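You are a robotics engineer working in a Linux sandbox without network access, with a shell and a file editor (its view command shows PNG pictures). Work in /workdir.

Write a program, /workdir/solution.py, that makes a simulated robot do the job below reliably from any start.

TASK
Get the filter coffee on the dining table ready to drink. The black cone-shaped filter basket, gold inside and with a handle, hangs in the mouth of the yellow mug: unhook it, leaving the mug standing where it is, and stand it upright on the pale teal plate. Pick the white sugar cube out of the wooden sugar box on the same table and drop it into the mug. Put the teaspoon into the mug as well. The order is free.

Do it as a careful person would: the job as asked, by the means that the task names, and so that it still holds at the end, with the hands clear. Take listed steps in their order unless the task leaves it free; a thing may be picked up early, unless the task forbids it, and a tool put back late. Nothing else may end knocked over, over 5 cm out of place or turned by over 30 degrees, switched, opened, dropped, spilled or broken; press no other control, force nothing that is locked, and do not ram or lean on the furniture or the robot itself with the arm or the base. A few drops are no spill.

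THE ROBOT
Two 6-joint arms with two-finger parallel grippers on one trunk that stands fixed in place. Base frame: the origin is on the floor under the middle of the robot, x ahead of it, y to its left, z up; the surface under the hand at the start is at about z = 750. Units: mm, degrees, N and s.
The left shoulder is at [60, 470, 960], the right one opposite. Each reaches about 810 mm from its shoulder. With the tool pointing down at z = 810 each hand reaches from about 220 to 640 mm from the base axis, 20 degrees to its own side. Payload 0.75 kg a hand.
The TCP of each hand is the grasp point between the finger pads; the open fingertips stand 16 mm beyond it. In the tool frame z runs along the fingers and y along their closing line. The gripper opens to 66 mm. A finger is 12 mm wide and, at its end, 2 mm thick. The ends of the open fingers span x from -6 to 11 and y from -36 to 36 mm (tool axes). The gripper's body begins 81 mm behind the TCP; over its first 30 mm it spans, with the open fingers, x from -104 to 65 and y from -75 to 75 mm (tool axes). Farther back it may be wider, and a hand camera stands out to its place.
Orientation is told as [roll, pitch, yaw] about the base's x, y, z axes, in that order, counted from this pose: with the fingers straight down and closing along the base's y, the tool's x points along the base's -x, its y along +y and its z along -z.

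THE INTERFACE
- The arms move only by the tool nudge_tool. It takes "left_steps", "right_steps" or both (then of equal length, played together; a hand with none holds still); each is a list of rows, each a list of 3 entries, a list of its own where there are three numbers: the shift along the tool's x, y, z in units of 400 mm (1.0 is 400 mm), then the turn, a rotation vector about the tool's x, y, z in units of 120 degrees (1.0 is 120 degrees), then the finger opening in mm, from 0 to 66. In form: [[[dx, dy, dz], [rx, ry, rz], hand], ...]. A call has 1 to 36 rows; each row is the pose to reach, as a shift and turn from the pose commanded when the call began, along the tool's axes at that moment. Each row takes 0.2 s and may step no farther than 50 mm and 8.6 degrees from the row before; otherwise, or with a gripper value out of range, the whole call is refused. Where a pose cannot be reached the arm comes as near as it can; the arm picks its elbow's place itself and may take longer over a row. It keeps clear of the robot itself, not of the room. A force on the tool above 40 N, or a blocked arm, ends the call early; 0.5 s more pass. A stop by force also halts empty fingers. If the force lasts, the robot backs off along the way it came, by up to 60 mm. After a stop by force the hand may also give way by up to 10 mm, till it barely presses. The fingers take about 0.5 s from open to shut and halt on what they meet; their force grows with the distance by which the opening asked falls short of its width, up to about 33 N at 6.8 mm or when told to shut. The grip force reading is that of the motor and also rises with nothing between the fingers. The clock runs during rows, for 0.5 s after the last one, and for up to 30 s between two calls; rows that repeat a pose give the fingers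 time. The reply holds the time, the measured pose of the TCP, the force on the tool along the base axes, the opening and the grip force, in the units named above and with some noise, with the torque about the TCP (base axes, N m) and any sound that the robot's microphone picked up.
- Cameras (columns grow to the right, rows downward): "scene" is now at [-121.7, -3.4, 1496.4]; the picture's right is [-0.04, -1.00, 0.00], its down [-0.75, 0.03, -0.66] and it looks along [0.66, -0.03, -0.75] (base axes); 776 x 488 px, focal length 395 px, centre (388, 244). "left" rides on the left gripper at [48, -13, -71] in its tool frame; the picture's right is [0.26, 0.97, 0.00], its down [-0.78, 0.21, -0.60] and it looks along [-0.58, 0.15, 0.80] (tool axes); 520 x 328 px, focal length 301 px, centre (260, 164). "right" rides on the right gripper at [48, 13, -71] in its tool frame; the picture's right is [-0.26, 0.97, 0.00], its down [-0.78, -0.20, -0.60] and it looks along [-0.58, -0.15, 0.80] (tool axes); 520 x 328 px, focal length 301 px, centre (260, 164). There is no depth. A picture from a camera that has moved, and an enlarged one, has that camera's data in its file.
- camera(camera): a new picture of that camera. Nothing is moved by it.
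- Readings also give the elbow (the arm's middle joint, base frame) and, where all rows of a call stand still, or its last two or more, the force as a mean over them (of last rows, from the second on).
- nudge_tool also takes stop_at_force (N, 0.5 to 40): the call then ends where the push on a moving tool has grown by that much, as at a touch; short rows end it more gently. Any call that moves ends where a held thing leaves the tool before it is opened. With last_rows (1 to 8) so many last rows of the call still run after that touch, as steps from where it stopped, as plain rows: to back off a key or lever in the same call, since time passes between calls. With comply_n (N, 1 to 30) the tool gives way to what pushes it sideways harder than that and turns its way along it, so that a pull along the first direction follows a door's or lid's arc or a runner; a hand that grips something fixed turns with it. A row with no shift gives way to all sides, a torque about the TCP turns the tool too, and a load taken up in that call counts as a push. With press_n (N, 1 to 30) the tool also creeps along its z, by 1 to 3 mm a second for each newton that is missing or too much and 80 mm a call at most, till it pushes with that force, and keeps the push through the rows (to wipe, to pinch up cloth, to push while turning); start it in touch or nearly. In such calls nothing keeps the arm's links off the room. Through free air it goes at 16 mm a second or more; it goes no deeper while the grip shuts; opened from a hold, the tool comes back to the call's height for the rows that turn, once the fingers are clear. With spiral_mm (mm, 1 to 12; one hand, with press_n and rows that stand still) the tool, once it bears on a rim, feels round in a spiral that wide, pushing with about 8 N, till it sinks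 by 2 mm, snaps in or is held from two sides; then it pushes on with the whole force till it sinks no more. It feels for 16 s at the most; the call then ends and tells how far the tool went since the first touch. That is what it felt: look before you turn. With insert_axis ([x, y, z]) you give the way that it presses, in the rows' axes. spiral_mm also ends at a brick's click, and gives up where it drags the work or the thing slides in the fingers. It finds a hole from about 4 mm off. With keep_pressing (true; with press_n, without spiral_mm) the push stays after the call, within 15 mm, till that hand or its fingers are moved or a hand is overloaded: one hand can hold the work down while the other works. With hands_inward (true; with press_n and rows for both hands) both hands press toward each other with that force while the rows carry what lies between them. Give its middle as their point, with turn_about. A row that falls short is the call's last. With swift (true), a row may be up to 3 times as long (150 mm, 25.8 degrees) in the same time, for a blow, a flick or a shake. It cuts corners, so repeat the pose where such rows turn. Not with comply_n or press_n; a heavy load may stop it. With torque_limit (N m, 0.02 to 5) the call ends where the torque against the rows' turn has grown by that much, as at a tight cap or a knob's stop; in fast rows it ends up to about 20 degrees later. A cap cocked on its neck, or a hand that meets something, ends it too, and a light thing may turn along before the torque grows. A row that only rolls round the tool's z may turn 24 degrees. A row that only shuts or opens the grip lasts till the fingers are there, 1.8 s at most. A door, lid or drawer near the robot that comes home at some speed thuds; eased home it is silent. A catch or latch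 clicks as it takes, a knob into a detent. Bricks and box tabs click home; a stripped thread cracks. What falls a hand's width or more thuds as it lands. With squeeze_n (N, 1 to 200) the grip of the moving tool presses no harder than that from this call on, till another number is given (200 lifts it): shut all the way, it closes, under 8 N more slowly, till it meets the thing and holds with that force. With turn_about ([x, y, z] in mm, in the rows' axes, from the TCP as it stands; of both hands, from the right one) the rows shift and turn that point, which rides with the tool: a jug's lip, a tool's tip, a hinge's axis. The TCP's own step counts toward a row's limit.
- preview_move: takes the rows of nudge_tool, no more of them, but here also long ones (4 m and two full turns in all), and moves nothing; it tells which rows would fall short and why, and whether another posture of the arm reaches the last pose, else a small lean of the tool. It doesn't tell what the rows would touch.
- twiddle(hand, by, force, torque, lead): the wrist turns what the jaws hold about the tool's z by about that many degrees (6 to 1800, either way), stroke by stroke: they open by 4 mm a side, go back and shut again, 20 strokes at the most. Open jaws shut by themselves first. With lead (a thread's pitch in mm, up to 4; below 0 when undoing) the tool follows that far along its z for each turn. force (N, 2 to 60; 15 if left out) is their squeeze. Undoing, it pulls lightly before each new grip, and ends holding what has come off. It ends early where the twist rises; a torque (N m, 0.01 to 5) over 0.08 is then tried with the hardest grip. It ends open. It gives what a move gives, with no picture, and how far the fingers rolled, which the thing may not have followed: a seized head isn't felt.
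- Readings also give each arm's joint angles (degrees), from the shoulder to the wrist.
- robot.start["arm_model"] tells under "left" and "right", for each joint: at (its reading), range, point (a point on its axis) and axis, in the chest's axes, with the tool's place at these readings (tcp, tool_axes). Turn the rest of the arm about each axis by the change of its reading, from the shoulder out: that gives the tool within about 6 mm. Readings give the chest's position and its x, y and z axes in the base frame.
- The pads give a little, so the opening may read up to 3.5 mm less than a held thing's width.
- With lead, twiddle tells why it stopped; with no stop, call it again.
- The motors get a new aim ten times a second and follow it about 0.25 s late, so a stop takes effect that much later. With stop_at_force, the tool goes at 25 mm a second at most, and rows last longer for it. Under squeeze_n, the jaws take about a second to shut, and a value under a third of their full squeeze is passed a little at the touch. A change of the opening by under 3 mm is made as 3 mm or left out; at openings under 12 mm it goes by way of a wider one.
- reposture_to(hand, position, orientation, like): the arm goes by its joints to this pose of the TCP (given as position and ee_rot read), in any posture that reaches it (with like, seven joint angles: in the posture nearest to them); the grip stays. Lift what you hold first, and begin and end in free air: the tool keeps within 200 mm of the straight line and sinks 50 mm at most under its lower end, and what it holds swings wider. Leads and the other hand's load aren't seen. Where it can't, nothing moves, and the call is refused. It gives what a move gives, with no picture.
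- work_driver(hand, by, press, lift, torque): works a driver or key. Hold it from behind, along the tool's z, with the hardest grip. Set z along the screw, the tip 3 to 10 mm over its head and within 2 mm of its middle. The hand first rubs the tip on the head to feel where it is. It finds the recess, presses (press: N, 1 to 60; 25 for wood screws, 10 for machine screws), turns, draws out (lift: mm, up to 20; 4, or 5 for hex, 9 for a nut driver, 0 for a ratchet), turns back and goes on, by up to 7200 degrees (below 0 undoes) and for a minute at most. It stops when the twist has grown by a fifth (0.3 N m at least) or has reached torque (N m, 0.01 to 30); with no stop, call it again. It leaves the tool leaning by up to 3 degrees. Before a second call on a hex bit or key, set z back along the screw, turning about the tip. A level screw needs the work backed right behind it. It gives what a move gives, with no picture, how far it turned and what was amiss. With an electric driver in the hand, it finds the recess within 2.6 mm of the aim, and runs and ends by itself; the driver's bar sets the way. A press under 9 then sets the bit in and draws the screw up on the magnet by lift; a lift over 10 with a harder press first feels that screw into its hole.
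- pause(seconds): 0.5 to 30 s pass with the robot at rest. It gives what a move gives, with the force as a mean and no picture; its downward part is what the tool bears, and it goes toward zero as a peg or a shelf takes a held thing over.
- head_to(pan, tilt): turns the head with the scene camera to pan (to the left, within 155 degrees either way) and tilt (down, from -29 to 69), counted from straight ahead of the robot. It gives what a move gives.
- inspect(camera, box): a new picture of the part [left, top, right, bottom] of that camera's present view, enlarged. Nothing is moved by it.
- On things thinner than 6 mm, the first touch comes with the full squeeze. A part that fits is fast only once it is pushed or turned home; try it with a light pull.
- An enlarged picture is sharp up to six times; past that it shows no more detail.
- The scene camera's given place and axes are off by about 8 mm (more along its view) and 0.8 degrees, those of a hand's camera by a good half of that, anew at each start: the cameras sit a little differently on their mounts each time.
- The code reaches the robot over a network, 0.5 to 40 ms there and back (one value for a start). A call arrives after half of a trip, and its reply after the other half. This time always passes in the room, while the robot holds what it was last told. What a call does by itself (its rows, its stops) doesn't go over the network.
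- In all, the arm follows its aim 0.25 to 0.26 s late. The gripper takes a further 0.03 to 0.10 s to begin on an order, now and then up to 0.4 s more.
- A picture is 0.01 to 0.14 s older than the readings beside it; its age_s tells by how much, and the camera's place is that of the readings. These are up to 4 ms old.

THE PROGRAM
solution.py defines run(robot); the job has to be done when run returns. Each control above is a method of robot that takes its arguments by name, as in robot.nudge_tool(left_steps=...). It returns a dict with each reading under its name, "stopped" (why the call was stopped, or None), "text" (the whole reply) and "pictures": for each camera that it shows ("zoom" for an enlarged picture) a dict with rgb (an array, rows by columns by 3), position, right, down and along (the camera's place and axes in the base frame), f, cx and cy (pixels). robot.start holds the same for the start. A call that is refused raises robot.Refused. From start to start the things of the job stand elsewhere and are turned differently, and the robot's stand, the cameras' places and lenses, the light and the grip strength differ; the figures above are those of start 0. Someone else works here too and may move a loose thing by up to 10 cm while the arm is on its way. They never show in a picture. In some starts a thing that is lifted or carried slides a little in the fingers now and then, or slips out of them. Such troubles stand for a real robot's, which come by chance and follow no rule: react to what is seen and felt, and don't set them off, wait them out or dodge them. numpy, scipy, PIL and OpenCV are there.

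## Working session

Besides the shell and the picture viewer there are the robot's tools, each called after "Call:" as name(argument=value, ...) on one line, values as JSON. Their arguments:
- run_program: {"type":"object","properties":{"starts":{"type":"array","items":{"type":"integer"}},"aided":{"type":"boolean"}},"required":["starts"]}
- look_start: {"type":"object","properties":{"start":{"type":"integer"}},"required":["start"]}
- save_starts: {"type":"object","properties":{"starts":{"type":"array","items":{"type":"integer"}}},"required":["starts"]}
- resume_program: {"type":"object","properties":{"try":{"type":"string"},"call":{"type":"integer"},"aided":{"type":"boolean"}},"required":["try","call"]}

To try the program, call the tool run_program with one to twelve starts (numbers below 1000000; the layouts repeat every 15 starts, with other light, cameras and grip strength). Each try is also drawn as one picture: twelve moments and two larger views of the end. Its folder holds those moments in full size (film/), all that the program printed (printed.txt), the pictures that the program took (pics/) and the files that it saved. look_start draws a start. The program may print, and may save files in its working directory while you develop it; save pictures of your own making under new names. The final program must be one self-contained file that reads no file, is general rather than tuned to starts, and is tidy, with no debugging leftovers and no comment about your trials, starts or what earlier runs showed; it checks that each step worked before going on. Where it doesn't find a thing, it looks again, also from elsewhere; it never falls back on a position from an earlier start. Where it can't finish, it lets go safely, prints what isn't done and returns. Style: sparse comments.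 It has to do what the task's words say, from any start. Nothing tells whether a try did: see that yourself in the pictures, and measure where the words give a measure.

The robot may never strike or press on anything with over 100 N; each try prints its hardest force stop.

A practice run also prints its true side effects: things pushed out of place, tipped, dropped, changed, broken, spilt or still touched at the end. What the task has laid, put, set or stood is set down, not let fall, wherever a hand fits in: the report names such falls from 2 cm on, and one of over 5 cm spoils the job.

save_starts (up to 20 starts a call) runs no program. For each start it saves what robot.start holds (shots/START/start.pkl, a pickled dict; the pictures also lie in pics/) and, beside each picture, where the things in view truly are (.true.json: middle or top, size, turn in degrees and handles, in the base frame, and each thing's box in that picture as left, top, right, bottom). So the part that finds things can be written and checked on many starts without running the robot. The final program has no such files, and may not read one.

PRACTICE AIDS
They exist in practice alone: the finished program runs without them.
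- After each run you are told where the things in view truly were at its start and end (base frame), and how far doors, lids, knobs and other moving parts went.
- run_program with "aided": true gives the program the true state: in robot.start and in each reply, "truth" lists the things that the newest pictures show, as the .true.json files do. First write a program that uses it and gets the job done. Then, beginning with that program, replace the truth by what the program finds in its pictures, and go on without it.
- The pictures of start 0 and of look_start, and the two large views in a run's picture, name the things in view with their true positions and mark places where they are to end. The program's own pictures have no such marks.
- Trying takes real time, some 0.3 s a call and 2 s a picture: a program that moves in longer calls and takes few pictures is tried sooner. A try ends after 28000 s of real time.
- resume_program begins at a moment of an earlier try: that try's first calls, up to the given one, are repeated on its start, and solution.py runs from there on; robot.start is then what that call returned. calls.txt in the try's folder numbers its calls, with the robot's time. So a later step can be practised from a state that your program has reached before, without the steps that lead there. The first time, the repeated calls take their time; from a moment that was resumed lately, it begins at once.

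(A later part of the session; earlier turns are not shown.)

Call:
run_program(starts=[112,113,114,115,116,117,118,119,120,121,122,123])

```text
start 112: the program ran to its end; ended at 136 s after 104 calls; force stops 0; side effects: none; picture: runs/025_start112/film.png
truly, at the start (base frame, mm): filter basket middle [474.0, -30.0, 882.0], turned 0.0 degrees; teal plate middle [307.0, 278.0, 758.0], turned 75.0 degrees; sugar cube middle [540.0, 140.0, 762.0], turned 0.0 degrees; yellow mug middle [475.0, -30.0, 796.0], turned 0.0 degrees; teaspoon middle [390.0, -180.0, 753.0], turned 90.0 degrees; wooden sugar box middle [555.0, 140.0, 777.0], turned 0.0 degrees
truly, at the end (base frame, mm): filter basket middle [318.0, 294.0, 796.0], turned 69.0 degrees; teal plate middle [307.0, 278.0, 758.0], turned 75.0 degrees; sugar cube middle [460.0, -20.0, 762.0], turned 36.0 degrees; yellow mug middle [475.0, -30.0, 796.0], turned 0.0 degrees; teaspoon middle [461.0, -23.0, 808.0], turned -75.0 degrees
! mouth [np.int64(976), np.int64(575), np.int64(421)]
Done.
cpu 18

start 113: the program ran to its end; ended at 130 s after 104 calls; force stops 0; side effects: none; picture: runs/025_start113/film.png
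truly, at the start (base frame, mm): filter basket middle [524.0, -30.0, 882.0], turned 0.0 degrees; teal plate middle [371.0, 238.0, 758.0], turned 137.0 degrees; sugar cube middle [590.0, 140.0, 762.0], turned 0.0 degrees; yellow mug middle [525.0, -30.0, 796.0], turned 0.0 degrees; teaspoon middle [440.0, -180.0, 753.0], turned 90.0 degrees
truly, at the end (base frame, mm): filter basket middle [382.0, 248.0, 796.0], turned 50.0 degrees; teal plate middle [371.0, 238.0, 758.0], turned 136.0 degrees; sugar cube middle [532.0, -26.0, 764.0], turned -32.0 degrees; yellow mug middle [525.0, -30.0, 796.0], turned 0.0 degrees; teaspoon middle [517.0, -28.0, 808.0], turned -174.0 degrees
! mouth [np.int64(2628), np.int64(2215), np.int64(1640)]
Done.
cpu 17

start 114: the program ran to its end; ended at 151 s after 116 calls; force stops 0; side effects: none; picture: runs/025_start114/film.png
truly, at the start (base frame, mm): filter basket middle [524.0, -30.0, 882.0], turned 0.0 degrees; teal plate middle [383.0, 165.0, 758.0], turned -77.0 degrees; sugar cube middle [590.0, 140.0, 762.0], turned 0.0 degrees; yellow mug middle [525.0, -30.0, 796.0], turned 0.0 degrees; teaspoon middle [440.0, -180.0, 753.0], turned 90.0 degrees; wooden sugar box middle [605.0, 140.0, 777.0], turned 0.0 degrees
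truly, at the end (base frame, mm): filter basket middle [394.0, 177.0, 796.0], turned 51.0 degrees; teal plate middle [383.0, 165.0, 758.0], turned -77.0 degrees; sugar cube middle [524.0, -35.0, 762.0], turned -47.0 degrees; yellow mug middle [525.0, -30.0, 796.0], turned 0.0 degrees; teaspoon middle [489.0, -21.0, 816.0], turned -11.0 degrees
! mouth [np.int64(1058), np.int64(636), np.int64(330)]
Done.
cpu 17

start 115: the program ran to its end; ended at 135 s after 102 calls; force stops 0; side effects: none; picture: runs/025_start115/film.png
truly, at the start (base frame, mm): filter basket middle [574.0, -30.0, 882.0], turned 0.0 degrees; teal plate middle [418.0, 157.0, 758.0], turned -87.0 degrees; sugar cube middle [640.0, 140.0, 762.0], turned 0.0 degrees; yellow mug middle [575.0, -30.0, 796.0], turned 0.0 degrees; teaspoon middle [490.0, -180.0, 753.0], turned 90.0 degrees; wooden sugar box middle [655.0, 140.0, 777.0], turned 0.0 degrees
truly, at the end (base frame, mm): filter basket middle [433.0, 168.0, 796.0], turned 42.0 degrees; teal plate middle [418.0, 157.0, 758.0], turned -87.0 degrees; sugar cube middle [577.0, -29.0, 762.0], turned -20.0 degrees; yellow mug middle [575.0, -30.0, 796.0], turned 0.0 degrees; teaspoon middle [563.0, -38.0, 809.0], turned 92.0 degrees
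! mouth [np.int64(1232), np.int64(724), np.int64(464)]
Done.
cpu 18

start 116: the program ran to its end; ended at 129 s after 102 calls; force stops 0; side effects: none; picture: runs/025_start116/film.png
truly, at the start (base frame, mm): filter basket middle [574.0, 20.0, 882.0], turned 0.0 degrees; teal plate middle [426.0, 305.0, 758.0], turned -89.0 degrees; sugar cube middle [640.0, 190.0, 762.0], turned 0.0 degrees; yellow mug middle [575.0, 20.0, 796.0], turned 0.0 degrees; teaspoon middle [490.0, -130.0, 753.0], turned 90.0 degrees; wooden sugar box middle [655.0, 190.0, 777.0], turned 0.0 degrees
truly, at the end (base frame, mm): filter basket middle [430.0, 318.0, 796.0], turned 60.0 degrees; teal plate middle [426.0, 305.0, 758.0], turned -89.0 degrees; sugar cube middle [581.0, 24.0, 764.0], turned -14.0 degrees; yellow mug middle [575.0, 20.0, 796.0], turned 0.0 degrees; teaspoon middle [568.0, 19.0, 809.0], turned 142.0 degrees
! mouth [np.int64(2680), np.int64(1984), np.int64(1086)]
Done.
cpu 17

start 117: the program ran to its end; ended at 183 s after 136 calls; force stops 0; side effects: none; picture: runs/025_start117/film.png
truly, at the start (base frame, mm): filter basket middle [524.0, -30.0, 882.0], turned 0.0 degrees; teal plate middle [348.0, 175.0, 758.0], turned 68.0 degrees; sugar cube middle [590.0, 140.0, 762.0], turned 0.0 degrees; yellow mug middle [525.0, -30.0, 796.0], turned 0.0 degrees; teaspoon middle [440.0, -180.0, 753.0], turned 90.0 degrees; wooden sugar box middle [605.0, 140.0, 777.0], turned 0.0 degrees
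truly, at the end (base frame, mm): filter basket middle [358.0, 156.0, 796.0], turned -47.0 degrees; teal plate middle [348.0, 175.0, 758.0], turned 68.0 degrees; sugar cube middle [529.0, -20.0, 762.0], turned 125.0 degrees; yellow mug middle [525.0, -30.0, 796.0], turned 0.0 degrees; teaspoon middle [501.0, -33.0, 808.0], turned -23.0 degrees
  #89 !! stopped in row 7 (right hand): the held thing left the tool; the commanded pose is now the measured one []
! mouth [np.int64(0), np.int64(0), np.int64(0)]
! mouth [np.int64(2122), np.int64(1195), np.int64(508)]
Done.
cpu 23

start 118: the program ran to its end; ended at 182 s after 146 calls; force stops 1, the hardest at 40 N; side effects: none; picture: runs/025_start118/film.png
truly, at the start (base frame, mm): filter basket middle [474.0, -30.0, 882.0], turned 0.0 degrees; teal plate middle [318.0, 245.0, 758.0], turned 82.0 degrees; sugar cube middle [540.0, 140.0, 762.0], turned 0.0 degrees; yellow mug middle [475.0, -30.0, 796.0], turned 0.0 degrees; teaspoon middle [390.0, -180.0, 753.0], turned 90.0 degrees; wooden sugar box middle [555.0, 140.0, 777.0], turned 0.0 degrees
truly, at the end (base frame, mm): filter basket middle [327.0, 258.0, 796.0], turned 60.0 degrees; teal plate middle [318.0, 245.0, 758.0], turned 82.0 degrees; sugar cube middle [461.0, -13.0, 762.0], turned 36.0 degrees; yellow mug middle [475.0, -30.0, 796.0], turned 0.0 degrees; teaspoon middle [483.0, -33.0, 818.0], turned -162.0 degrees
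  #48 !! stopped in row 2 (left hand): the force on the tool passed its limit at 40 N (the readings are from after the stop); the commanded pose is now the measured one []
! mouth [np.int64(2852), np.int64(2264), np.int64(1519)]
Done.
cpu 21

start 119: the program ran to its end; ended at 167 s after 133 calls; force stops 0; side effects: none; picture: runs/025_start119/film.png
truly, at the start (base frame, mm): filter basket middle [524.0, 20.0, 882.0], turned 0.0 degrees; teal plate middle [341.0, 232.0, 758.0], turned -94.0 degrees; sugar cube middle [590.0, 190.0, 762.0], turned 0.0 degrees; yellow mug middle [525.0, 20.0, 796.0], turned 0.0 degrees; teaspoon middle [440.0, -130.0, 753.0], turned 90.0 degrees; wooden sugar box middle [605.0, 190.0, 777.0], turned 0.0 degrees
truly, at the end (base frame, mm): filter basket middle [354.0, 232.0, 796.0], turned 23.0 degrees; teal plate middle [341.0, 232.0, 758.0], turned -94.0 degrees; sugar cube middle [532.0, 16.0, 762.0], turned -7.0 degrees; yellow mug middle [525.0, 20.0, 796.0], turned 0.0 degrees; teaspoon middle [508.0, 12.0, 809.0], turned 108.0 degrees
  #91 !! stopped in row 8 (right hand): the held thing left the tool; the commanded pose is now the measured one []
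! mouth [np.int64(0), np.int64(0), np.int64(0)]
! mouth [np.int64(961), np.int64(704), np.int64(462)]
Done.
cpu 22

start 120: the program ran to its end; ended at 140 s after 108 calls; force stops 0; side effects: none; picture: runs/025_start120/film.png
truly, at the start (base frame, mm): filter basket middle [474.0, -30.0, 882.0], turned 0.0 degrees; teal plate middle [328.0, 269.0, 758.0], turned -30.0 degrees; sugar cube middle [540.0, 140.0, 762.0], turned 0.0 degrees; yellow mug middle [475.0, -30.0, 796.0], turned 0.0 degrees; teaspoon middle [390.0, -180.0, 753.0], turned 90.0 degrees; wooden sugar box middle [555.0, 140.0, 777.0], turned 0.0 degrees
truly, at the end (base frame, mm): filter basket middle [337.0, 288.0, 796.0], turned 66.0 degrees; teal plate middle [328.0, 269.0, 758.0], turned -30.0 degrees; yellow mug middle [475.0, -30.0, 796.0], turned 0.0 degrees; teaspoon middle [461.0, -23.0, 808.0], turned -76.0 degrees
! mouth [np.int64(1265), np.int64(586), np.int64(417)]
Done.
cpu 18

start 121: the program ran to its end; ended at 135 s after 104 calls; force stops 0; side effects: none; picture: runs/025_start121/film.png
truly, at the start (base frame, mm): filter basket middle [524.0, -30.0, 882.0], turned 0.0 degrees; teal plate middle [399.0, 262.0, 758.0], turned 176.0 degrees; sugar cube middle [590.0, 140.0, 762.0], turned 0.0 degrees; yellow mug middle [525.0, -30.0, 796.0], turned 0.0 degrees; teaspoon middle [440.0, -180.0, 753.0], turned 90.0 degrees; wooden sugar box middle [605.0, 140.0, 777.0], turned 0.0 degrees
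truly, at the end (base frame, mm): filter basket middle [415.0, 252.0, 796.0], turned -22.0 degrees; teal plate middle [399.0, 262.0, 758.0], turned 176.0 degrees; yellow mug middle [525.0, -30.0, 796.0], turned 0.0 degrees; teaspoon middle [517.0, -28.0, 808.0], turned -173.0 degrees
! mouth [np.int64(2817), np.int64(2315), np.int64(1749)]
Done.
cpu 18

start 122: the program ran to its end; ended at 176 s after 128 calls; force stops 0; side effects: none; picture: runs/025_start122/film.png
truly, at the start (base frame, mm): filter basket middle [524.0, -30.0, 882.0], turned 0.0 degrees; teal plate middle [350.0, 278.0, 758.0], turned -105.0 degrees; sugar cube middle [590.0, 140.0, 762.0], turned 0.0 degrees; yellow mug middle [525.0, -30.0, 796.0], turned 0.0 degrees; teaspoon middle [440.0, -180.0, 753.0], turned 90.0 degrees; wooden sugar box middle [605.0, 140.0, 777.0], turned 0.0 degrees
truly, at the end (base frame, mm): filter basket middle [357.0, 286.0, 796.0], turned 59.0 degrees; teal plate middle [350.0, 278.0, 758.0], turned -105.0 degrees; yellow mug middle [525.0, -30.0, 796.0], turned 0.0 degrees; teaspoon middle [493.0, -22.0, 813.0], turned -30.0 degrees
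! mouth [np.int64(1252), np.int64(728), np.int64(306)]
Done.
cpu 20

start 123: the program ran to its end; ended at 149 s after 113 calls; force stops 0; side effects: none; picture: runs/025_start123/film.png
truly, at the start (base frame, mm): filter basket middle [524.0, 20.0, 882.0], turned 0.0 degrees; teal plate middle [340.0, 212.0, 758.0], turned 174.0 degrees; sugar cube middle [590.0, 190.0, 762.0], turned 0.0 degrees; yellow mug middle [525.0, 20.0, 796.0], turned 0.0 degrees; teaspoon middle [440.0, -130.0, 753.0], turned 90.0 degrees; wooden sugar box middle [605.0, 190.0, 777.0], turned 0.0 degrees
truly, at the end (base frame, mm): filter basket middle [352.0, 201.0, 796.0], turned -32.0 degrees; teal plate middle [340.0, 212.0, 758.0], turned 174.0 degrees; yellow mug middle [525.0, 20.0, 796.0], turned 0.0 degrees; teaspoon middle [514.0, 2.0, 813.0], turned 96.0 degrees
! mouth [np.int64(1344), np.int64(882), np.int64(458)]
Done.
cpu 18
```

```bash
cd /workdir; sed -n 1,200p runs/025_start118/trace.txt | grep -n -A45 "cube plan" | head -110 | cut -c1-220
```

```text
125:cube plan left 0.06231470969134125 [272.8  15.5  -0.7  34.    0.3  -0.1   3.9]
126:cube plan right 178339.12673101656 [286.1  -0.3   1.3  23.8   3.8  -4.    8. ]
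127-  #92 t114.5 l 18 [534.7 185.5 840. ] [-2.0, -15.0, -83.9] F [-16.5, 9.6, 1.3] gap 34.3 follow travel close_in
128-  #93 inspect left None
129-     SEE 93 left cube ok sc 0.60 seen 1.00 bo 0.91 sur 1 [540.6 139.7 756.   -0.   -0.    1.9] [ 1.   0.5 -1.8  0.3  0.6  2.2]
130-  #94 t115.9 l 4 [539.5 153.9 814.9] [-1.3, -16.0, -84.4] F [-18.7, 11.5, 2.1] gap 34.3 follow glide steer
131-  #95 inspect left None
132-     SEE 95 left cube ok sc 0.60 seen 1.00 bo 0.92 sur 1 [540.4 139.9 756.    0.   -0.    1.7] [ 1.2  0.2 -2.1  0.3  0.7  2.2]
133-  #96 t117.3 l 4 [539.7 142.3 784.3] [-0.7, -16.2, -83.9] F [-9.9, 6.6, 4.0] gap 34.3 follow glide steer
134-  #97 inspect left None
135-     SEE 97 left cube ok sc 0.58 seen 1.00 bo 0.93 sur 0 [540.2 140.1 756.    0.   -0.    1.6] [ 1.2  0.2 -1.9  0.3  0.8  2.1]
136-  #98 t118.5 l 3 [539.2 138.8 762.4] [-0.8, -16.0, -84.3] F [-13.8, 8.9, 4.3] gap 34.3 follow glide steer
137-  #99 t119.6 l 2 [538.9 138.  762.4] [-0.8, -16.2, -84.7] F [-17.6, 10.4, 4.3] gap 15.0 grip take move_cube
138-  #100 t121.9 l 9 [537.5 156.6 820.1] [-1.6, -15.8, -84.6] F [20.2, -12.1, -4.8] gap 15.0 follow glide shift
139-  #101 t123.4 l 5 [536.2 158.6 862.9] [-1.6, -15.5, -84.3] F [-2.9, 0.9, -7.5] gap 15.0 follow glide shift
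140-mug plan left 0.012463098490464924 [463.9 -29.3 845. ] [-51.2  31.5 -46.3  -0.2  49.5  -2.5]
141-  #102 t126.5 l 13 [460.  -28.7 884.5] [-1.3, -24.7, -48.4] F [-6.7, 8.7, 1.8] gap 15.0 follow travel into_mug
142-  #103 inspect scene None
143-     SEE 103 scene mug ok sc 0.38 seen 1.00 bo 0.74 sur 0 [463.6 -29.2 750.   -0.   -0.2  -8.4] [ 1.5  1.1  1.4  0.3 -0.3 -0.2]
144-  #104 t127.5 l 2 [461.3 -31.6 889.5] [-1.5, -25.4, -48.2] F [-0.1, 0.9, -4.4] gap 15.0 follow glide steer
145-  #105 t129.2 l 6 [460.4 -29.  841.1] [-1.1, -25.0, -48.4] F [-0.8, 1.7, 3.7] gap 15.0 follow glide steer
146-  #106 t130.1 l 2 [459.2 -30.2 840.7] [-1.4, -25.1, -48.7] F [2.5, -3.6, -4.2] gap 15.0 follow glide steer
147-  #107 t131.0 l 2 [460.8 -31.4 843.6] [-1.4, -25.5, -48.5] F [-1.4, 2.5, -7.3] gap 15.0 follow glide steer
148-  #108 t131.9 l 2 [461.7 -31.6 848.3] [-1.4, -25.7, -48.2] F [7.1, -9.2, -6.1] gap 15.0 follow glide steer
149-  #109 t133.0 l 2 [462.6 -31.1 849.2] [-1.1, -25.8, -48.4] F [5.6, -5.9, -6.7] gap 29.9 grip let_go move_cube
150-  #110 t134.9 l 7 [446.5 -10.4 910.7] [-1.1, -26.4, -48.4] F [16.1, -19.0, -1.0] gap 29.9 follow glide shift
151-  #111 t139.0 l 18 [ 330.1  398.  1076.6] [-0.3, 0.1, 2.0] F [12.3, -4.4, 4.8] gap 29.9 follow travel park
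152-  #112 inspect scene None
153-     SEE 112 scene cube NO sc 0.05 seen 0.69 bo 0.36 sur 0 [442.1 -54.6 750.   -0.   -0.   54.3] [ 1.5  1.1  1.4  0.3 -0.3 -0.2]
154-  #113 inspect scene None
155-  #114 inspect scene None
156-     SEE 114 scene spoon ok sc 0.57 seen 1.00 bo 0.93 sur 0 [ 391.9 -178.8  750.     0.    -0.    90.5] [ 1.6  1.1  1.6  0.3 -0.3 -0.2]
157-  #115 inspect scene None
158-     SEE 115 scene mug ok sc 0.46 seen 1.00 bo 0.81 sur -1 [463.4 -29.2 750.1  -0.1  -0.3  -6.9] [ 1.9  1.   1.7  0.4 -0.2 -0.2]
159-  #116 inspect scene None
160-spoon plan left 1029.9599305570423 [ 62.   0. -42.] [ -56.7    5.6  -19.2  -31.8   43.  -132.7]
161-spoon plan right 0.04464572830797252 [104. 180.  30.] [  25.1   50.3 -107.1   52.6   32.1   69.4]
162-  #117 t148.0 r 19 [ 387.5 -239.8  832.8] [0.1, 28.1, -89.8] F [2.3, -0.1, 4.3] gap 29.9 follow travel close_in
163-  #118 inspect right None
164-     SEE 118 right spoon ok sc 0.27 seen 0.50 bo 1.01 sur 2 [ 390.9 -178.8  750.    -0.1   -0.    90. ] [ 0.2 -0.2  0.4  3.5  1.5 -4. ]
165-  #119 t149.4 r 4 [ 385.2 -234.8  789.6] [0.6, 27.5, -90.0] F [3.9, -1.1, 6.2] gap 29.9 follow glide steer
166-  #120 inspect right None
167-     SEE 120 right spoon ok sc 0.23 seen 0.41 bo 1.02 sur 0 [ 390.8 -178.9  750.    -0.1   -0.    89.8] [ 0.3 -0.2  0.6  3.5  1.5 -3.9]
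168-  #121 t150.9 r 4 [ 380.  -221.7  762.1] [-0.3, 27.4, -90.4] F [-8.8, -5.6, 6.9] gap 29.9 follow glide steer
169-  #122 t151.8 r 2 [ 383.7 -219.8  762.5] [0.0, 27.5, -90.2] F [-6.5, -4.5, 5.6] gap 29.9 follow glide steer
170-  #123 inspect right None
171-     SEE 123 right spoon ok sc 0.23 seen 0.43 bo 1.00 sur 0 [ 390.5 -178.8  750.    -0.1   -0.    89.8] [ 0.4 -0.3  0.9  3.6  1.6 -3.9]
```

```bash
cd /workdir; cat runs/025_start122/trace.txt | cut -c1-200 | sed -n 25,190p
```

```text
     SEE 17 right basket ok sc 0.49 seen 0.98 bo 0.96 sur 1 [510.2 -28.7 841.3   0.2  -0.1   0. ] [-0.4  0.5 -0.8 -1.  -1.  -1.7]
     SEE 17 right box ok sc 0.17 seen 0.34 bo 0.88 sur 0 [606.9 139.5 749.9  -0.1   0.2  -0.3] [-0.8  0.4 -0.7 -1.4 -1.3 -1.3]
  #18 t25.5 r 13 [ 331.5 -397.6 1078.1] [0.1, 1.6, -1.6] F [13.0, 4.4, 5.6] gap 66.0 follow travel park
  #19 inspect scene None
     SEE 19 scene basket ok sc 0.62 seen 1.00 bo 1.00 sur 0 [510.9 -28.9 841.3   0.1  -0.2   0. ] [ 4.4 -3.1 -1.6 -0.6 -0.  -0.4]
  #20 inspect scene None
     SEE 20 scene plate ok sc 0.39 seen 1.00 bo 0.92 sur 0 [351.3 277.2 750.1   0.   -0.4  -1.1] [ 5.2 -3.  -0.6 -0.6  0.1 -0.4]
  #21 inspect scene None
     SEE 21 scene mug ok sc 0.17 seen 0.37 bo 0.98 sur 0 [514.7 -29.  750.   -0.    0.   -1.8] [ 5.3 -3.  -0.7 -0.6  0.1 -0.4]
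basket plan [1. 0. 0.] left 0.03385452223413995 -25.0 [515.7  24.8 901.3] [-46.9  34.9 -42.9  11.2  58.4 -52.7]
  #22 t30.1 l 16 [465.9  47.4 969.1] [-12.1, -22.6, 4.2] F [-13.2, 16.0, -3.1] gap 44.0 follow travel close_in
  #23 inspect left None
     SEE 23 left basket ok sc 0.28 seen 0.48 bo 0.97 sur 1 [511.2 -29.  841.5   0.1  -0.2   0. ] [-0.5 -0.5 -1.   1.6 -1.7 -2. ]
  #24 t31.8 l 5 [497.6  37.9 938.8] [-12.1, -22.8, 4.7] F [-16.1, 16.6, -2.3] gap 44.0 follow glide steer
  #25 inspect left None
     SEE 25 left basket ok sc 0.22 seen 0.40 bo 0.94 sur 0 [511.  -28.9 841.4   0.1  -0.2   0. ] [-0.4 -0.6 -0.8  1.6 -1.6 -2. ]
  #26 t33.5 l 5 [519.6  33.  898.5] [-11.6, -22.8, 4.0] F [-17.4, 18.2, -1.4] gap 44.0 follow glide steer
  #27 t34.4 l 2 [518.5  33.6 895.2] [-11.9, -22.8, 4.2] F [21.3, -22.7, -0.3] gap 44.0 follow glide steer
  #28 t35.3 l 2 [520.   31.3 904.9] [-12.3, -23.2, 4.6] F [-17.2, 19.2, -2.4] gap 44.0 follow glide steer
  #29 t37.3 l 7 [491.9  40.9 961.3] [-12.3, -23.2, 4.6] F [19.3, -20.2, 1.9] gap 44.0 follow glide shift
  #30 t38.8 l 5 [ 490.1   41.7 1005.6] [-11.9, -23.0, 3.8] F [-18.4, 20.1, -9.4] gap 44.0 follow glide shift
  #31 t42.5 l 16 [ 330.2  400.8 1080.8] [-1.7, 1.9, -1.5] F [13.7, -4.8, 6.5] gap 44.0 follow travel park
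  #32 inspect scene None
     SEE 32 scene basket ok sc 0.61 seen 1.00 bo 1.00 sur 0 [511.  -29.1 841.4   0.1  -0.1   0. ] [ 5.3 -3.  -0.8 -0.7  0.  -0.4]
  #33 inspect scene None
     SEE 33 scene plate ok sc 0.41 seen 1.00 bo 0.92 sur 1 [351.4 277.  750.1   0.   -0.4  -1. ] [ 5.8 -3.  -0.2 -0.7  0.1 -0.4]
  #34 inspect scene None
     SEE 34 scene mug ok sc 0.18 seen 0.37 bo 0.97 sur -2 [514.8 -29.3 750.   -0.    0.    2.5] [ 5.8 -3.  -0.3 -0.7  0.1 -0.4]
basket plan [1. 0. 0.] left 0.0388325168656579 -25.0 [515.9  24.7 901.4] [-46.7  34.8 -42.4  11.   59.  -52.3]
  #35 t47.2 l 16 [464.9  48.3 969.1] [-11.7, -22.7, 4.3] F [-12.5, 16.2, -3.3] gap 44.0 follow travel close_in
  #36 inspect left None
     SEE 36 left basket ok sc 0.28 seen 0.48 bo 0.97 sur 0 [510.8 -29.  841.3   0.1  -0.1   0. ] [-0.5 -1.  -1.3  1.5 -1.6 -2. ]
  #37 t48.8 l 5 [500.2  39.3 939.8] [-11.7, -22.8, 4.3] F [-16.8, 16.5, -2.6] gap 44.0 follow glide steer
  #38 inspect left None
     SEE 38 left basket ok sc 0.22 seen 0.38 bo 0.92 sur 0 [510.7 -29.  841.3   0.1  -0.1   0. ] [-0.4 -1.1 -1.   1.5 -1.6 -2. ]
  #39 t50.5 l 5 [518.9  32.6 899.2] [-11.8, -22.8, 3.9] F [-17.3, 17.8, -1.1] gap 44.0 follow glide steer
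  #40 inspect left None
     SEE 40 left basket ok sc 0.15 seen 0.29 bo 1.00 sur 1 [510.6 -29.3 841.3   0.1  -0.1   0. ] [-0.4 -1.2 -0.6  1.4 -1.6 -1.9]
  #41 t51.7 l 2 [520.1  30.9 899.5] [-12.4, -23.1, 4.0] F [-6.9, 8.5, 0.1] gap 2.2 grip take move_basket
  #42 t53.2 l 5 [519.9  32.1 926.9] [-11.4, -22.4, 3.7] F [3.5, -3.5, -7.8] gap 2.2 follow glide shift
  #43 t57.9 l 20 [309.4 316.1 843.1] [-10.7, -25.2, 64.5] F [8.7, -9.8, -7.0] gap 2.2 follow glide carry_basket
  #44 inspect scene None
     SEE 44 scene plate ok sc 0.15 seen 1.00 bo 0.67 sur 0 [351.5 277.2 750.1  -0.   -0.4  -0.8] [ 5.8 -2.8 -0.1 -0.7  0.1 -0.4]
  #45 t59.3 l 4 [310.2 316.6 829.2] [-11.8, -25.0, 65.6] F [0.8, -2.4, 6.2] gap 2.2 follow glide steer
  #46 t60.2 l 2 [310.6 317.2 827.4] [-11.8, -25.1, 65.5] F [0.0, -2.0, 5.9] gap 2.2 follow glide shift
  #47 t61.2 l 2 [309.8 317.3 824.2] [-11.8, -25.1, 65.6] F [1.3, -1.3, 6.2] gap 2.2 follow glide shift
  #48 t62.1 l 2 [310.3 317.2 821.8] [-11.7, -25.1, 65.5] F [0.2, -1.0, 5.2] gap 2.2 follow glide shift
  #49 t63.1 l 2 [310.3 317.3 819.7] [-11.9, -25.0, 65.6] F [0.9, -3.0, 4.3] gap 2.2 follow glide shift
  #50 t64.0 l 2 [310.5 317.4 817.9] [-11.9, -25.1, 65.5] F [0.2, -2.3, 8.1] gap 2.2 follow glide shift
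  #51 t64.9 l 2 [311.3 317.4 817.7] [-12.2, -25.2, 65.7] F [-4.8, 2.0, 13.4] gap 2.2 follow glide shift
  #52 t65.9 l 2 [312.7 316.6 817.7] [-12.6, -25.1, 65.8] F [-4.2, -1.2, 19.3] gap 2.2 follow glide shift
touch stand_basket 21.2 [ 1.8  3.3  2.4  2.1  1.8  0.2 -0. ]
  #53 t66.6 l 1 [312.2 316.9 817.5] [-12.4, -25.2, 65.6] F [-0.1, -1.5, 8.8] gap 2.2 touch_down stand_basket move_basket
  #54 t67.7 l 2 [310.7 317.9 816.5] [-12.3, -25.1, 66.0] F [1.3, -2.0, 5.9] gap 44.4 grip let_go move_basket
  #55 t69.7 l 7 [284.  302.6 871.1] [-11.6, -25.1, 65.6] F [1.9, 1.4, -10.8] gap 44.4 follow glide shift
  #56 t73.2 l 15 [ 329.3  401.7 1078.1] [-1.5, 2.2, -1.6] F [2.1, -1.4, -7.6] gap 44.4 follow travel park
  #57 inspect scene None
  #58 inspect scene None
     SEE 58 scene basket ok sc 0.53 seen 1.00 bo 0.90 sur 0 [351.5 272.5 754.7  -0.4  -0.1   0. ] [ 6.  -2.9  0.3 -0.7  0.1 -0.5]
  #59 inspect scene None
     SEE 59 scene plate ok sc 0.21 seen 0.74 bo 0.88 sur 0 [351.4 277.3 750.1  -0.   -0.5  -1.1] [ 6.1 -2.9  0.4 -0.6  0.2 -0.5]
  #60 inspect scene None
     SEE 60 scene mug ok sc 0.48 seen 1.00 bo 0.73 sur 2 [513.4 -29.1 750.   -0.   -0.1  -2.3] [ 6.6 -3.   1.1 -0.6  0.2 -0.5]
  #61 inspect scene None
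     SEE 61 scene box ok sc 0.54 seen 1.00 bo 0.97 sur -0 [606.4 139.3 749.9  -0.1   0.3  -0.3] [ 6.2 -2.9  0.6 -0.6  0.2 -0.5]
  #62 inspect scene None
     SEE 62 scene cube ok sc 0.54 seen 1.00 bo 0.86 sur 0 [592.  139.8 755.9  -0.    0.    0.3] [ 6.2 -2.9  0.7 -0.6  0.2 -0.5]
cube plan left 0.13459773692698487 [ 0.4 20.8 -0.1 29.7  1.  -0.   4.9]
cube plan right 171930.37457857633 [129.1   1.1  -1.4  33.7  -0.8   5.    8. ]
  #63 t82.4 l 16 [541.7 147.5 844.8] [0.6, -18.5, -0.1] F [-15.7, 13.7, 0.9] gap 29.4 follow travel close_in
  #64 inspect left None
     SEE 64 left cube ok sc 0.54 seen 1.00 bo 0.93 sur 0 [591.2 139.9 756.   -0.    0.    0.4] [ 0.9 -1.2 -1.3  1.3 -1.6 -2. ]
  #65 t84.0 l 5 [573.5 144.4 811.1] [0.2, -19.1, -0.5] F [-19.1, 13.1, 2.3] gap 29.4 follow glide steer
  #66 inspect left None
     SEE 66 left cube ok sc 0.55 seen 1.00 bo 0.94 sur 1 [591.6 139.7 756.   -0.    0.    0.5] [ 0.8 -0.8 -1.6  1.4 -1.7 -2. ]
  #67 t85.5 l 4 [584.7 146.7 779.9] [0.4, -18.8, -0.1] F [-19.9, 12.7, 4.8] gap 29.4 follow glide steer
  #68 inspect left None
     SEE 68 left cube ok sc 0.44 seen 1.00 bo 0.98 sur 1 [591.3 140.  756.   -0.    0.    0.6] [ 0.7 -1.1 -1.3  1.4 -1.6 -2. ]
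  #69 t86.7 l 3 [592.6 148.5 759.7] [0.6, -18.9, -0.1] F [-19.9, 12.4, 4.7] gap 29.4 follow glide steer
  #70 t87.8 l 2 [594.2 148.  760.7] [0.8, -19.1, -0.1] F [-20.8, 16.1, 3.9] gap 15.0 grip take move_cube
  #71 t90.2 l 9 [569.8 149.8 821.4] [1.0, -19.1, -0.1] F [21.8, -15.6, -6.1] gap 15.0 follow glide shift
  #72 t91.7 l 5 [567.5 150.1 864.7] [1.0, -18.7, -0.2] F [-1.2, 0.5, -8.6] gap 15.0 follow glide shift
mug plan left 0.011366572845609527 [513.3 -29.1 845. ] [-46.8  29.4 -46.   -1.9  40.1   2.8]
  #73 t94.7 l 12 [516.5 -21.2 889.8] [-0.5, -33.4, -48.2] F [-14.4, 15.2, 0.9] gap 15.0 follow travel into_mug
  #74 inspect scene None
     SEE 74 scene mug ok sc 0.37 seen 1.00 bo 0.69 sur -5 [512.9 -29.  750.1  -0.   -0.2  -8.8] [ 6.6 -3.7  1.  -0.6  0.2 -0.4]
  #75 t96.5 l 6 [515.6 -22.  846.9] [-0.4, -33.5, -48.5] F [2.9, -3.4, 5.3] gap 15.0 follow glide steer
  #76 t98.3 l 2 [515.9 -21.6 846.7] [-0.2, -33.5, -48.7] F [-3.3, 1.3, -0.5] gap 30.0 grip let_go move_cube
  #77 t100.2 l 7 [491.4   4.7 897.5] [-0.3, -33.8, -48.6] F [16.9, -17.9, -2.6] gap 30.0 follow glide shift
  #78 t104.4 l 18 [ 328.4  400.7 1081.4] [-1.8, 1.6, -1.7] F [12.6, -4.2, 5.4] gap 30.0 follow travel park
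  #79 inspect scene None
     SEE 79 scene cube NO sc 0.07 seen 0.81 bo 0.32 sur 0 [488.6  -5.3 750.1  -0.    0.   40. ] [ 6.6 -3.7  1.  -0.6  0.2 -0.4]
  #80 inspect scene None
  #81 inspect scene None
     SEE 81 scene spoon ok sc 0.52 seen 1.00 bo 0.95 sur 0 [ 441.  -178.1  750.     0.    -0.    90.2] [ 6.8 -3.7  1.2 -0.6  0.2 -0.4]
  #82 inspect scene None
     SEE 82 scene mug ok sc 0.47 seen 1.00 bo 0.74 sur 0 [512.7 -28.9 750.1  -0.1  -0.2  -9.9] [ 7.2 -3.7  1.5 -0.6  0.3 -0.4]
  #83 inspect scene None
spoon plan left 574749.081570934 [62.  0.  0.] [ -58.5    1.2   -0.    -1.4   92.8 -147.1]
spoon plan right 0.02802789767883885 [104. 180.  30.] [ 19.8  44.7 -94.6  48.9  40.5  73.9]
  #84 t112.8 r 19 [ 444.  -247.   837.7] [-1.9, 30.0, -92.4] F [3.0, -0.2, 6.2] gap 30.0 follow travel close_in
  #85 inspect right None
     SEE 85 right spoon ok sc 0.28 seen 0.49 bo 0.97 sur 1 [ 440.  -178.2  750.    -0.1   -0.    89.8] [ 0.   0.8 -1.1 -1.1 -1.  -1.7]
  #86 t114.3 r 4 [ 443.5 -239.3  796.4] [-2.0, 30.7, -93.6] F [1.4, -0.2, 5.8] gap 30.0 follow glide steer
  #87 inspect right None
     SEE 87 right spoon ok sc 0.17 seen 0.33 bo 0.96 sur 325 [ 427.6 -157.2  750.    -0.1   -0.    91.8] [ 0.   0.8 -1.  -1.1 -1.  -1.7]
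  #88 t116.2 r 6 [ 439.4 -239.3  841. ] [-2.9, 30.7, -93.6] F [-2.1, 0.0, -9.8] gap 30.0 follow glide shift
  #89 t117.8 r 5 [ 438.3 -238.   886.3] [-3.0, 30.8, -93.7] F [-0.3, -0.2, -8.8] gap 30.0 follow glide shift
  #90 t122.1 r 19 [ 329.6 -398.9 1076.8] [0.1, 1.6, -2.0] F [1.9, 0.7, -7.7] gap 30.0 follow travel park
  #91 inspect scene None
     SEE 91 scene spoon ok sc 0.54 seen 1.00 bo 0.91 sur 293 [ 413.6 -132.1  750.     0.    -0.    92.1] [ 7.2 -3.2  2.1 -0.6  0.3 -0.5]
  #92 inspect scene None
     SEE 92 scene mug ok sc 0.46 seen 1.00 bo 0.78 sur 0 [512.  -29.  750.1  -0.1  -0.3  -9.1] [ 7.6 -3.3  2.3 -0.6  0.4 -0.5]
  #93 inspect scene None
spoon plan left 0.9580139171805158 [ 62. 180. -36.] [-52.6  10.7 -26.3 -28.7  48.6  50.7]
spoon plan right 0.030846530236332055 [104. 180.  30.] [ 27.   45.  -95.2  50.3  37.7  77.3]
  #94 t127.3 r 19 [ 418.9 -201.2  837.1] [-2.1, 29.9, -90.8] F [3.1, 0.4, 4.5] gap 30.0 follow travel close_in
  #95 inspect right None
     SEE 95 right spoon ok sc 0.27 seen 0.48 bo 1.00 sur 1 [ 413.4 -132.   750.    -0.    -0.    91.8] [-0.1  0.7 -1.  -1.3 -1.  -1.9]
  #96 t128.8 r 4 [ 419.4 -193.2  796.6] [-2.6, 30.7, -92.0] F [4.4, 0.7, 5.8] gap 30.0 follow glide steer
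  #97 inspect right None
     SEE 97 right spoon ok sc 0.24 seen 0.44 bo 1.00 sur 0 [ 413.4 -132.   750.    -0.    -0.    91.9] [-0.1  0.7 -1.2 -1.2 -1.  -1.9]
  #98 t130.3 r 4 [ 414.3 -178.9  768.9] [-2.6, 30.7, -92.0] F [-10.5, -5.9, 6.5] gap 30.0 follow glide steer
  #99 t131.2 r 2 [ 418.1 -176.   770.2] [-2.2, 30.8, -91.8] F [-11.0, -6.7, 3.9] gap 30.0 follow glide steer
  #100 inspect right None
     SEE 100 right spoon ok sc 0.25 seen 0.47 bo 1.00 sur 1 [ 413.8 -131.7  750.    -0.    -0.    91.9] [-0.4  0.6 -1.  -1.3 -1.1 -1.9]
  #101 t132.3 r 2 [ 418.4 -172.2  762.2] [-2.6, 30.7, -91.6] F [-11.0, -6.7, 5.3] gap 30.0 follow glide steer
  #102 t133.3 r 2 [ 418.2 -171.8  760. ] [-2.8, 30.7, -91.6] F [-10.5, -6.3, 6.5] gap 30.0 follow glide shift
  #103 t134.2 r 2 [ 418.3 -171.4  757.6] [-2.7, 30.8, -91.5] F [-8.8, -5.5, 5.9] gap 30.0 follow glide shift
  #104 t135.2 r 2 [ 418.6 -171.3  755.7] [-2.7, 30.8, -91.5] F [-7.5, -5.5, 6.3] gap 29.8 follow glide shift
  #105 t136.1 r 2 [ 419.1 -171.   755.6] [-2.5, 30.9, -91.3] F [-11.0, -7.2, 10.5] gap 29.6 follow glide shift
  #106 t137.1 r 2 [ 420.4 -170.2  755.5] [-2.3, 31.4, -91.6] F [-10.8, -8.8, 14.8] gap 29.0 follow glide shift
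touch move_spoon 12.5 [2.2 2.5 1.9 0.1 0.1]
  #107 t137.8 r 1 [ 420.4 -170.1  755.4] [-2.4, 31.4, -91.6] F [-7.2, -5.0, 7.7] gap 29.2 touch_down move_spoon place_spoon
  #108 t138.9 r 2 [ 421.3 -170.7  755.5] [-2.3, 31.1, -91.7] F [-6.5, -3.7, 5.7] gap 10.8 grip take move_spoon
  #109 t141.3 r 9 [ 414.7 -172.5  816.3] [-3.4, 30.6, -91.8] F [-1.7, -0.6, -9.9] gap 10.8 follow glide shift
  #110 t142.8 r 5 [ 413.9 -171.1  860.8] [-3.5, 30.6, -91.9] F [-0.9, -0.7, -9.3] gap 10.8 follow glide shift
mug plan right 0.03246655018204846 [496.  -24.7 879.7] [ 63.6  22.4 -47.3 -76.2  74.5 113.3]
  #111 t148.0 r 23 [481.4 -29.9 955.9] [0.7, -71.1, -18.5] F [-9.5, -21.9, 1.3] gap 10.8 follow travel into_mug
  #112 inspect scene None
     SEE 112 scene mug NO sc -0.00 seen 1.00 bo 0.19 sur 0 [496.4 -45.7 750.1   0.    0.   -9.5] [ 7.6 -2.9  2.4 -0.6  0.4 -0.5]
  #113 t149.7 r 5 [480.7 -28.8 988.4] [-3.0, -71.1, -15.0] F [1.4, -1.1, -8.5] gap 10.8 follow glide shift
  #114 t154.8 r 23 [ 330.3 -399.3 1079.2] [-0.1, 1.2, -2.1] F [13.2, 5.3, 5.3] gap 10.8 follow travel park
  #115 inspect scene None
     SEE 115 scene mug ok sc 0.47 seen 1.00 bo 0.80 sur 0 [511.9 -28.9 750.1  -0.1  -0.4  -8.4] [ 8.  -3.   2.6 -0.6  0.4 -0.5]
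  #116 t160.1 r 23 [481.6 -32.4 955.6] [-0.2, -71.4, -18.3] F [-9.9, -21.2, 1.8] gap 10.8 follow travel into_mug
  #117 t161.1 r 2 [480.5 -28.5 954.8] [1.2, -71.1, -18.8] F [-1.1, -2.4, -6.2] gap 10.8 follow glide steer
  #118 t162.0 r 2 [481.  -27.  966.6] [5.5, -71.0, -22.8] F [4.0, 11.2, -5.4] gap 10.8 follow glide steer
  #119 t164.7 r 11 [502.9 -37.4 874. ] [3.4, -71.0, -21.8] F [-11.7, -19.6, 4.8] gap 10.8 follow glide steer
  #120 t165.7 r 2 [500.7 -34.6 874.8] [4.0, -71.1, -22.1] F [-1.4, -4.4, -2.8] gap 10.8 follow glide steer
  #121 t166.6 r 2 [500.4 -35.1 866.8] [2.9, -71.0, -20.8] F [0.7, 4.2, 4.7] gap 10.8 follow glide shift
  #122 t167.6 r 2 [499.9 -35.9 860.7] [1.4, -71.0, -19.4] F [-4.7, -10.6, 4.2] gap 10.8 follow glide shift
  #123 t168.5 r 2 [500.  -34.6 858.4] [3.2, -70.9, -21.0] F [-5.5, -10.1, 4.6] gap 10.8 follow glide shift
touch move_spoon -1.5 [8.  6.2 2.3]
  #124 t169.7 r 2 [500.9 -33.5 857.7] [3.1, -70.9, -20.9] F [-8.5, -20.4, 5.1] gap 35.8 grip let_go move_spoon
  #125 t171.4 r 6 [500.1 -35.  897.6] [0.6, -71.0, -18.5] F [8.0, 13.3, -7.5] gap 35.8 follow glide shift
  #126 t175.7 r 19 [ 331.1 -398.8 1079.8] [0.2, 1.3, -2.3] F [11.7, 4.2, 5.5] gap 35.8 follow travel park
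  #127 inspect scene None
     SEE 127 scene mug ok sc 0.47 seen 1.00 bo 0.75 sur -0 [511.9 -28.9 750.1  -0.1  -0.4  -9.4] [ 8.3 -3.1  2.8 -0.6  0.4 -0.5]
  #128 inspect scene None
! mouth [np.int64(1252), np.int64(728), np.int64(306)]
Done.
cpu 20
```

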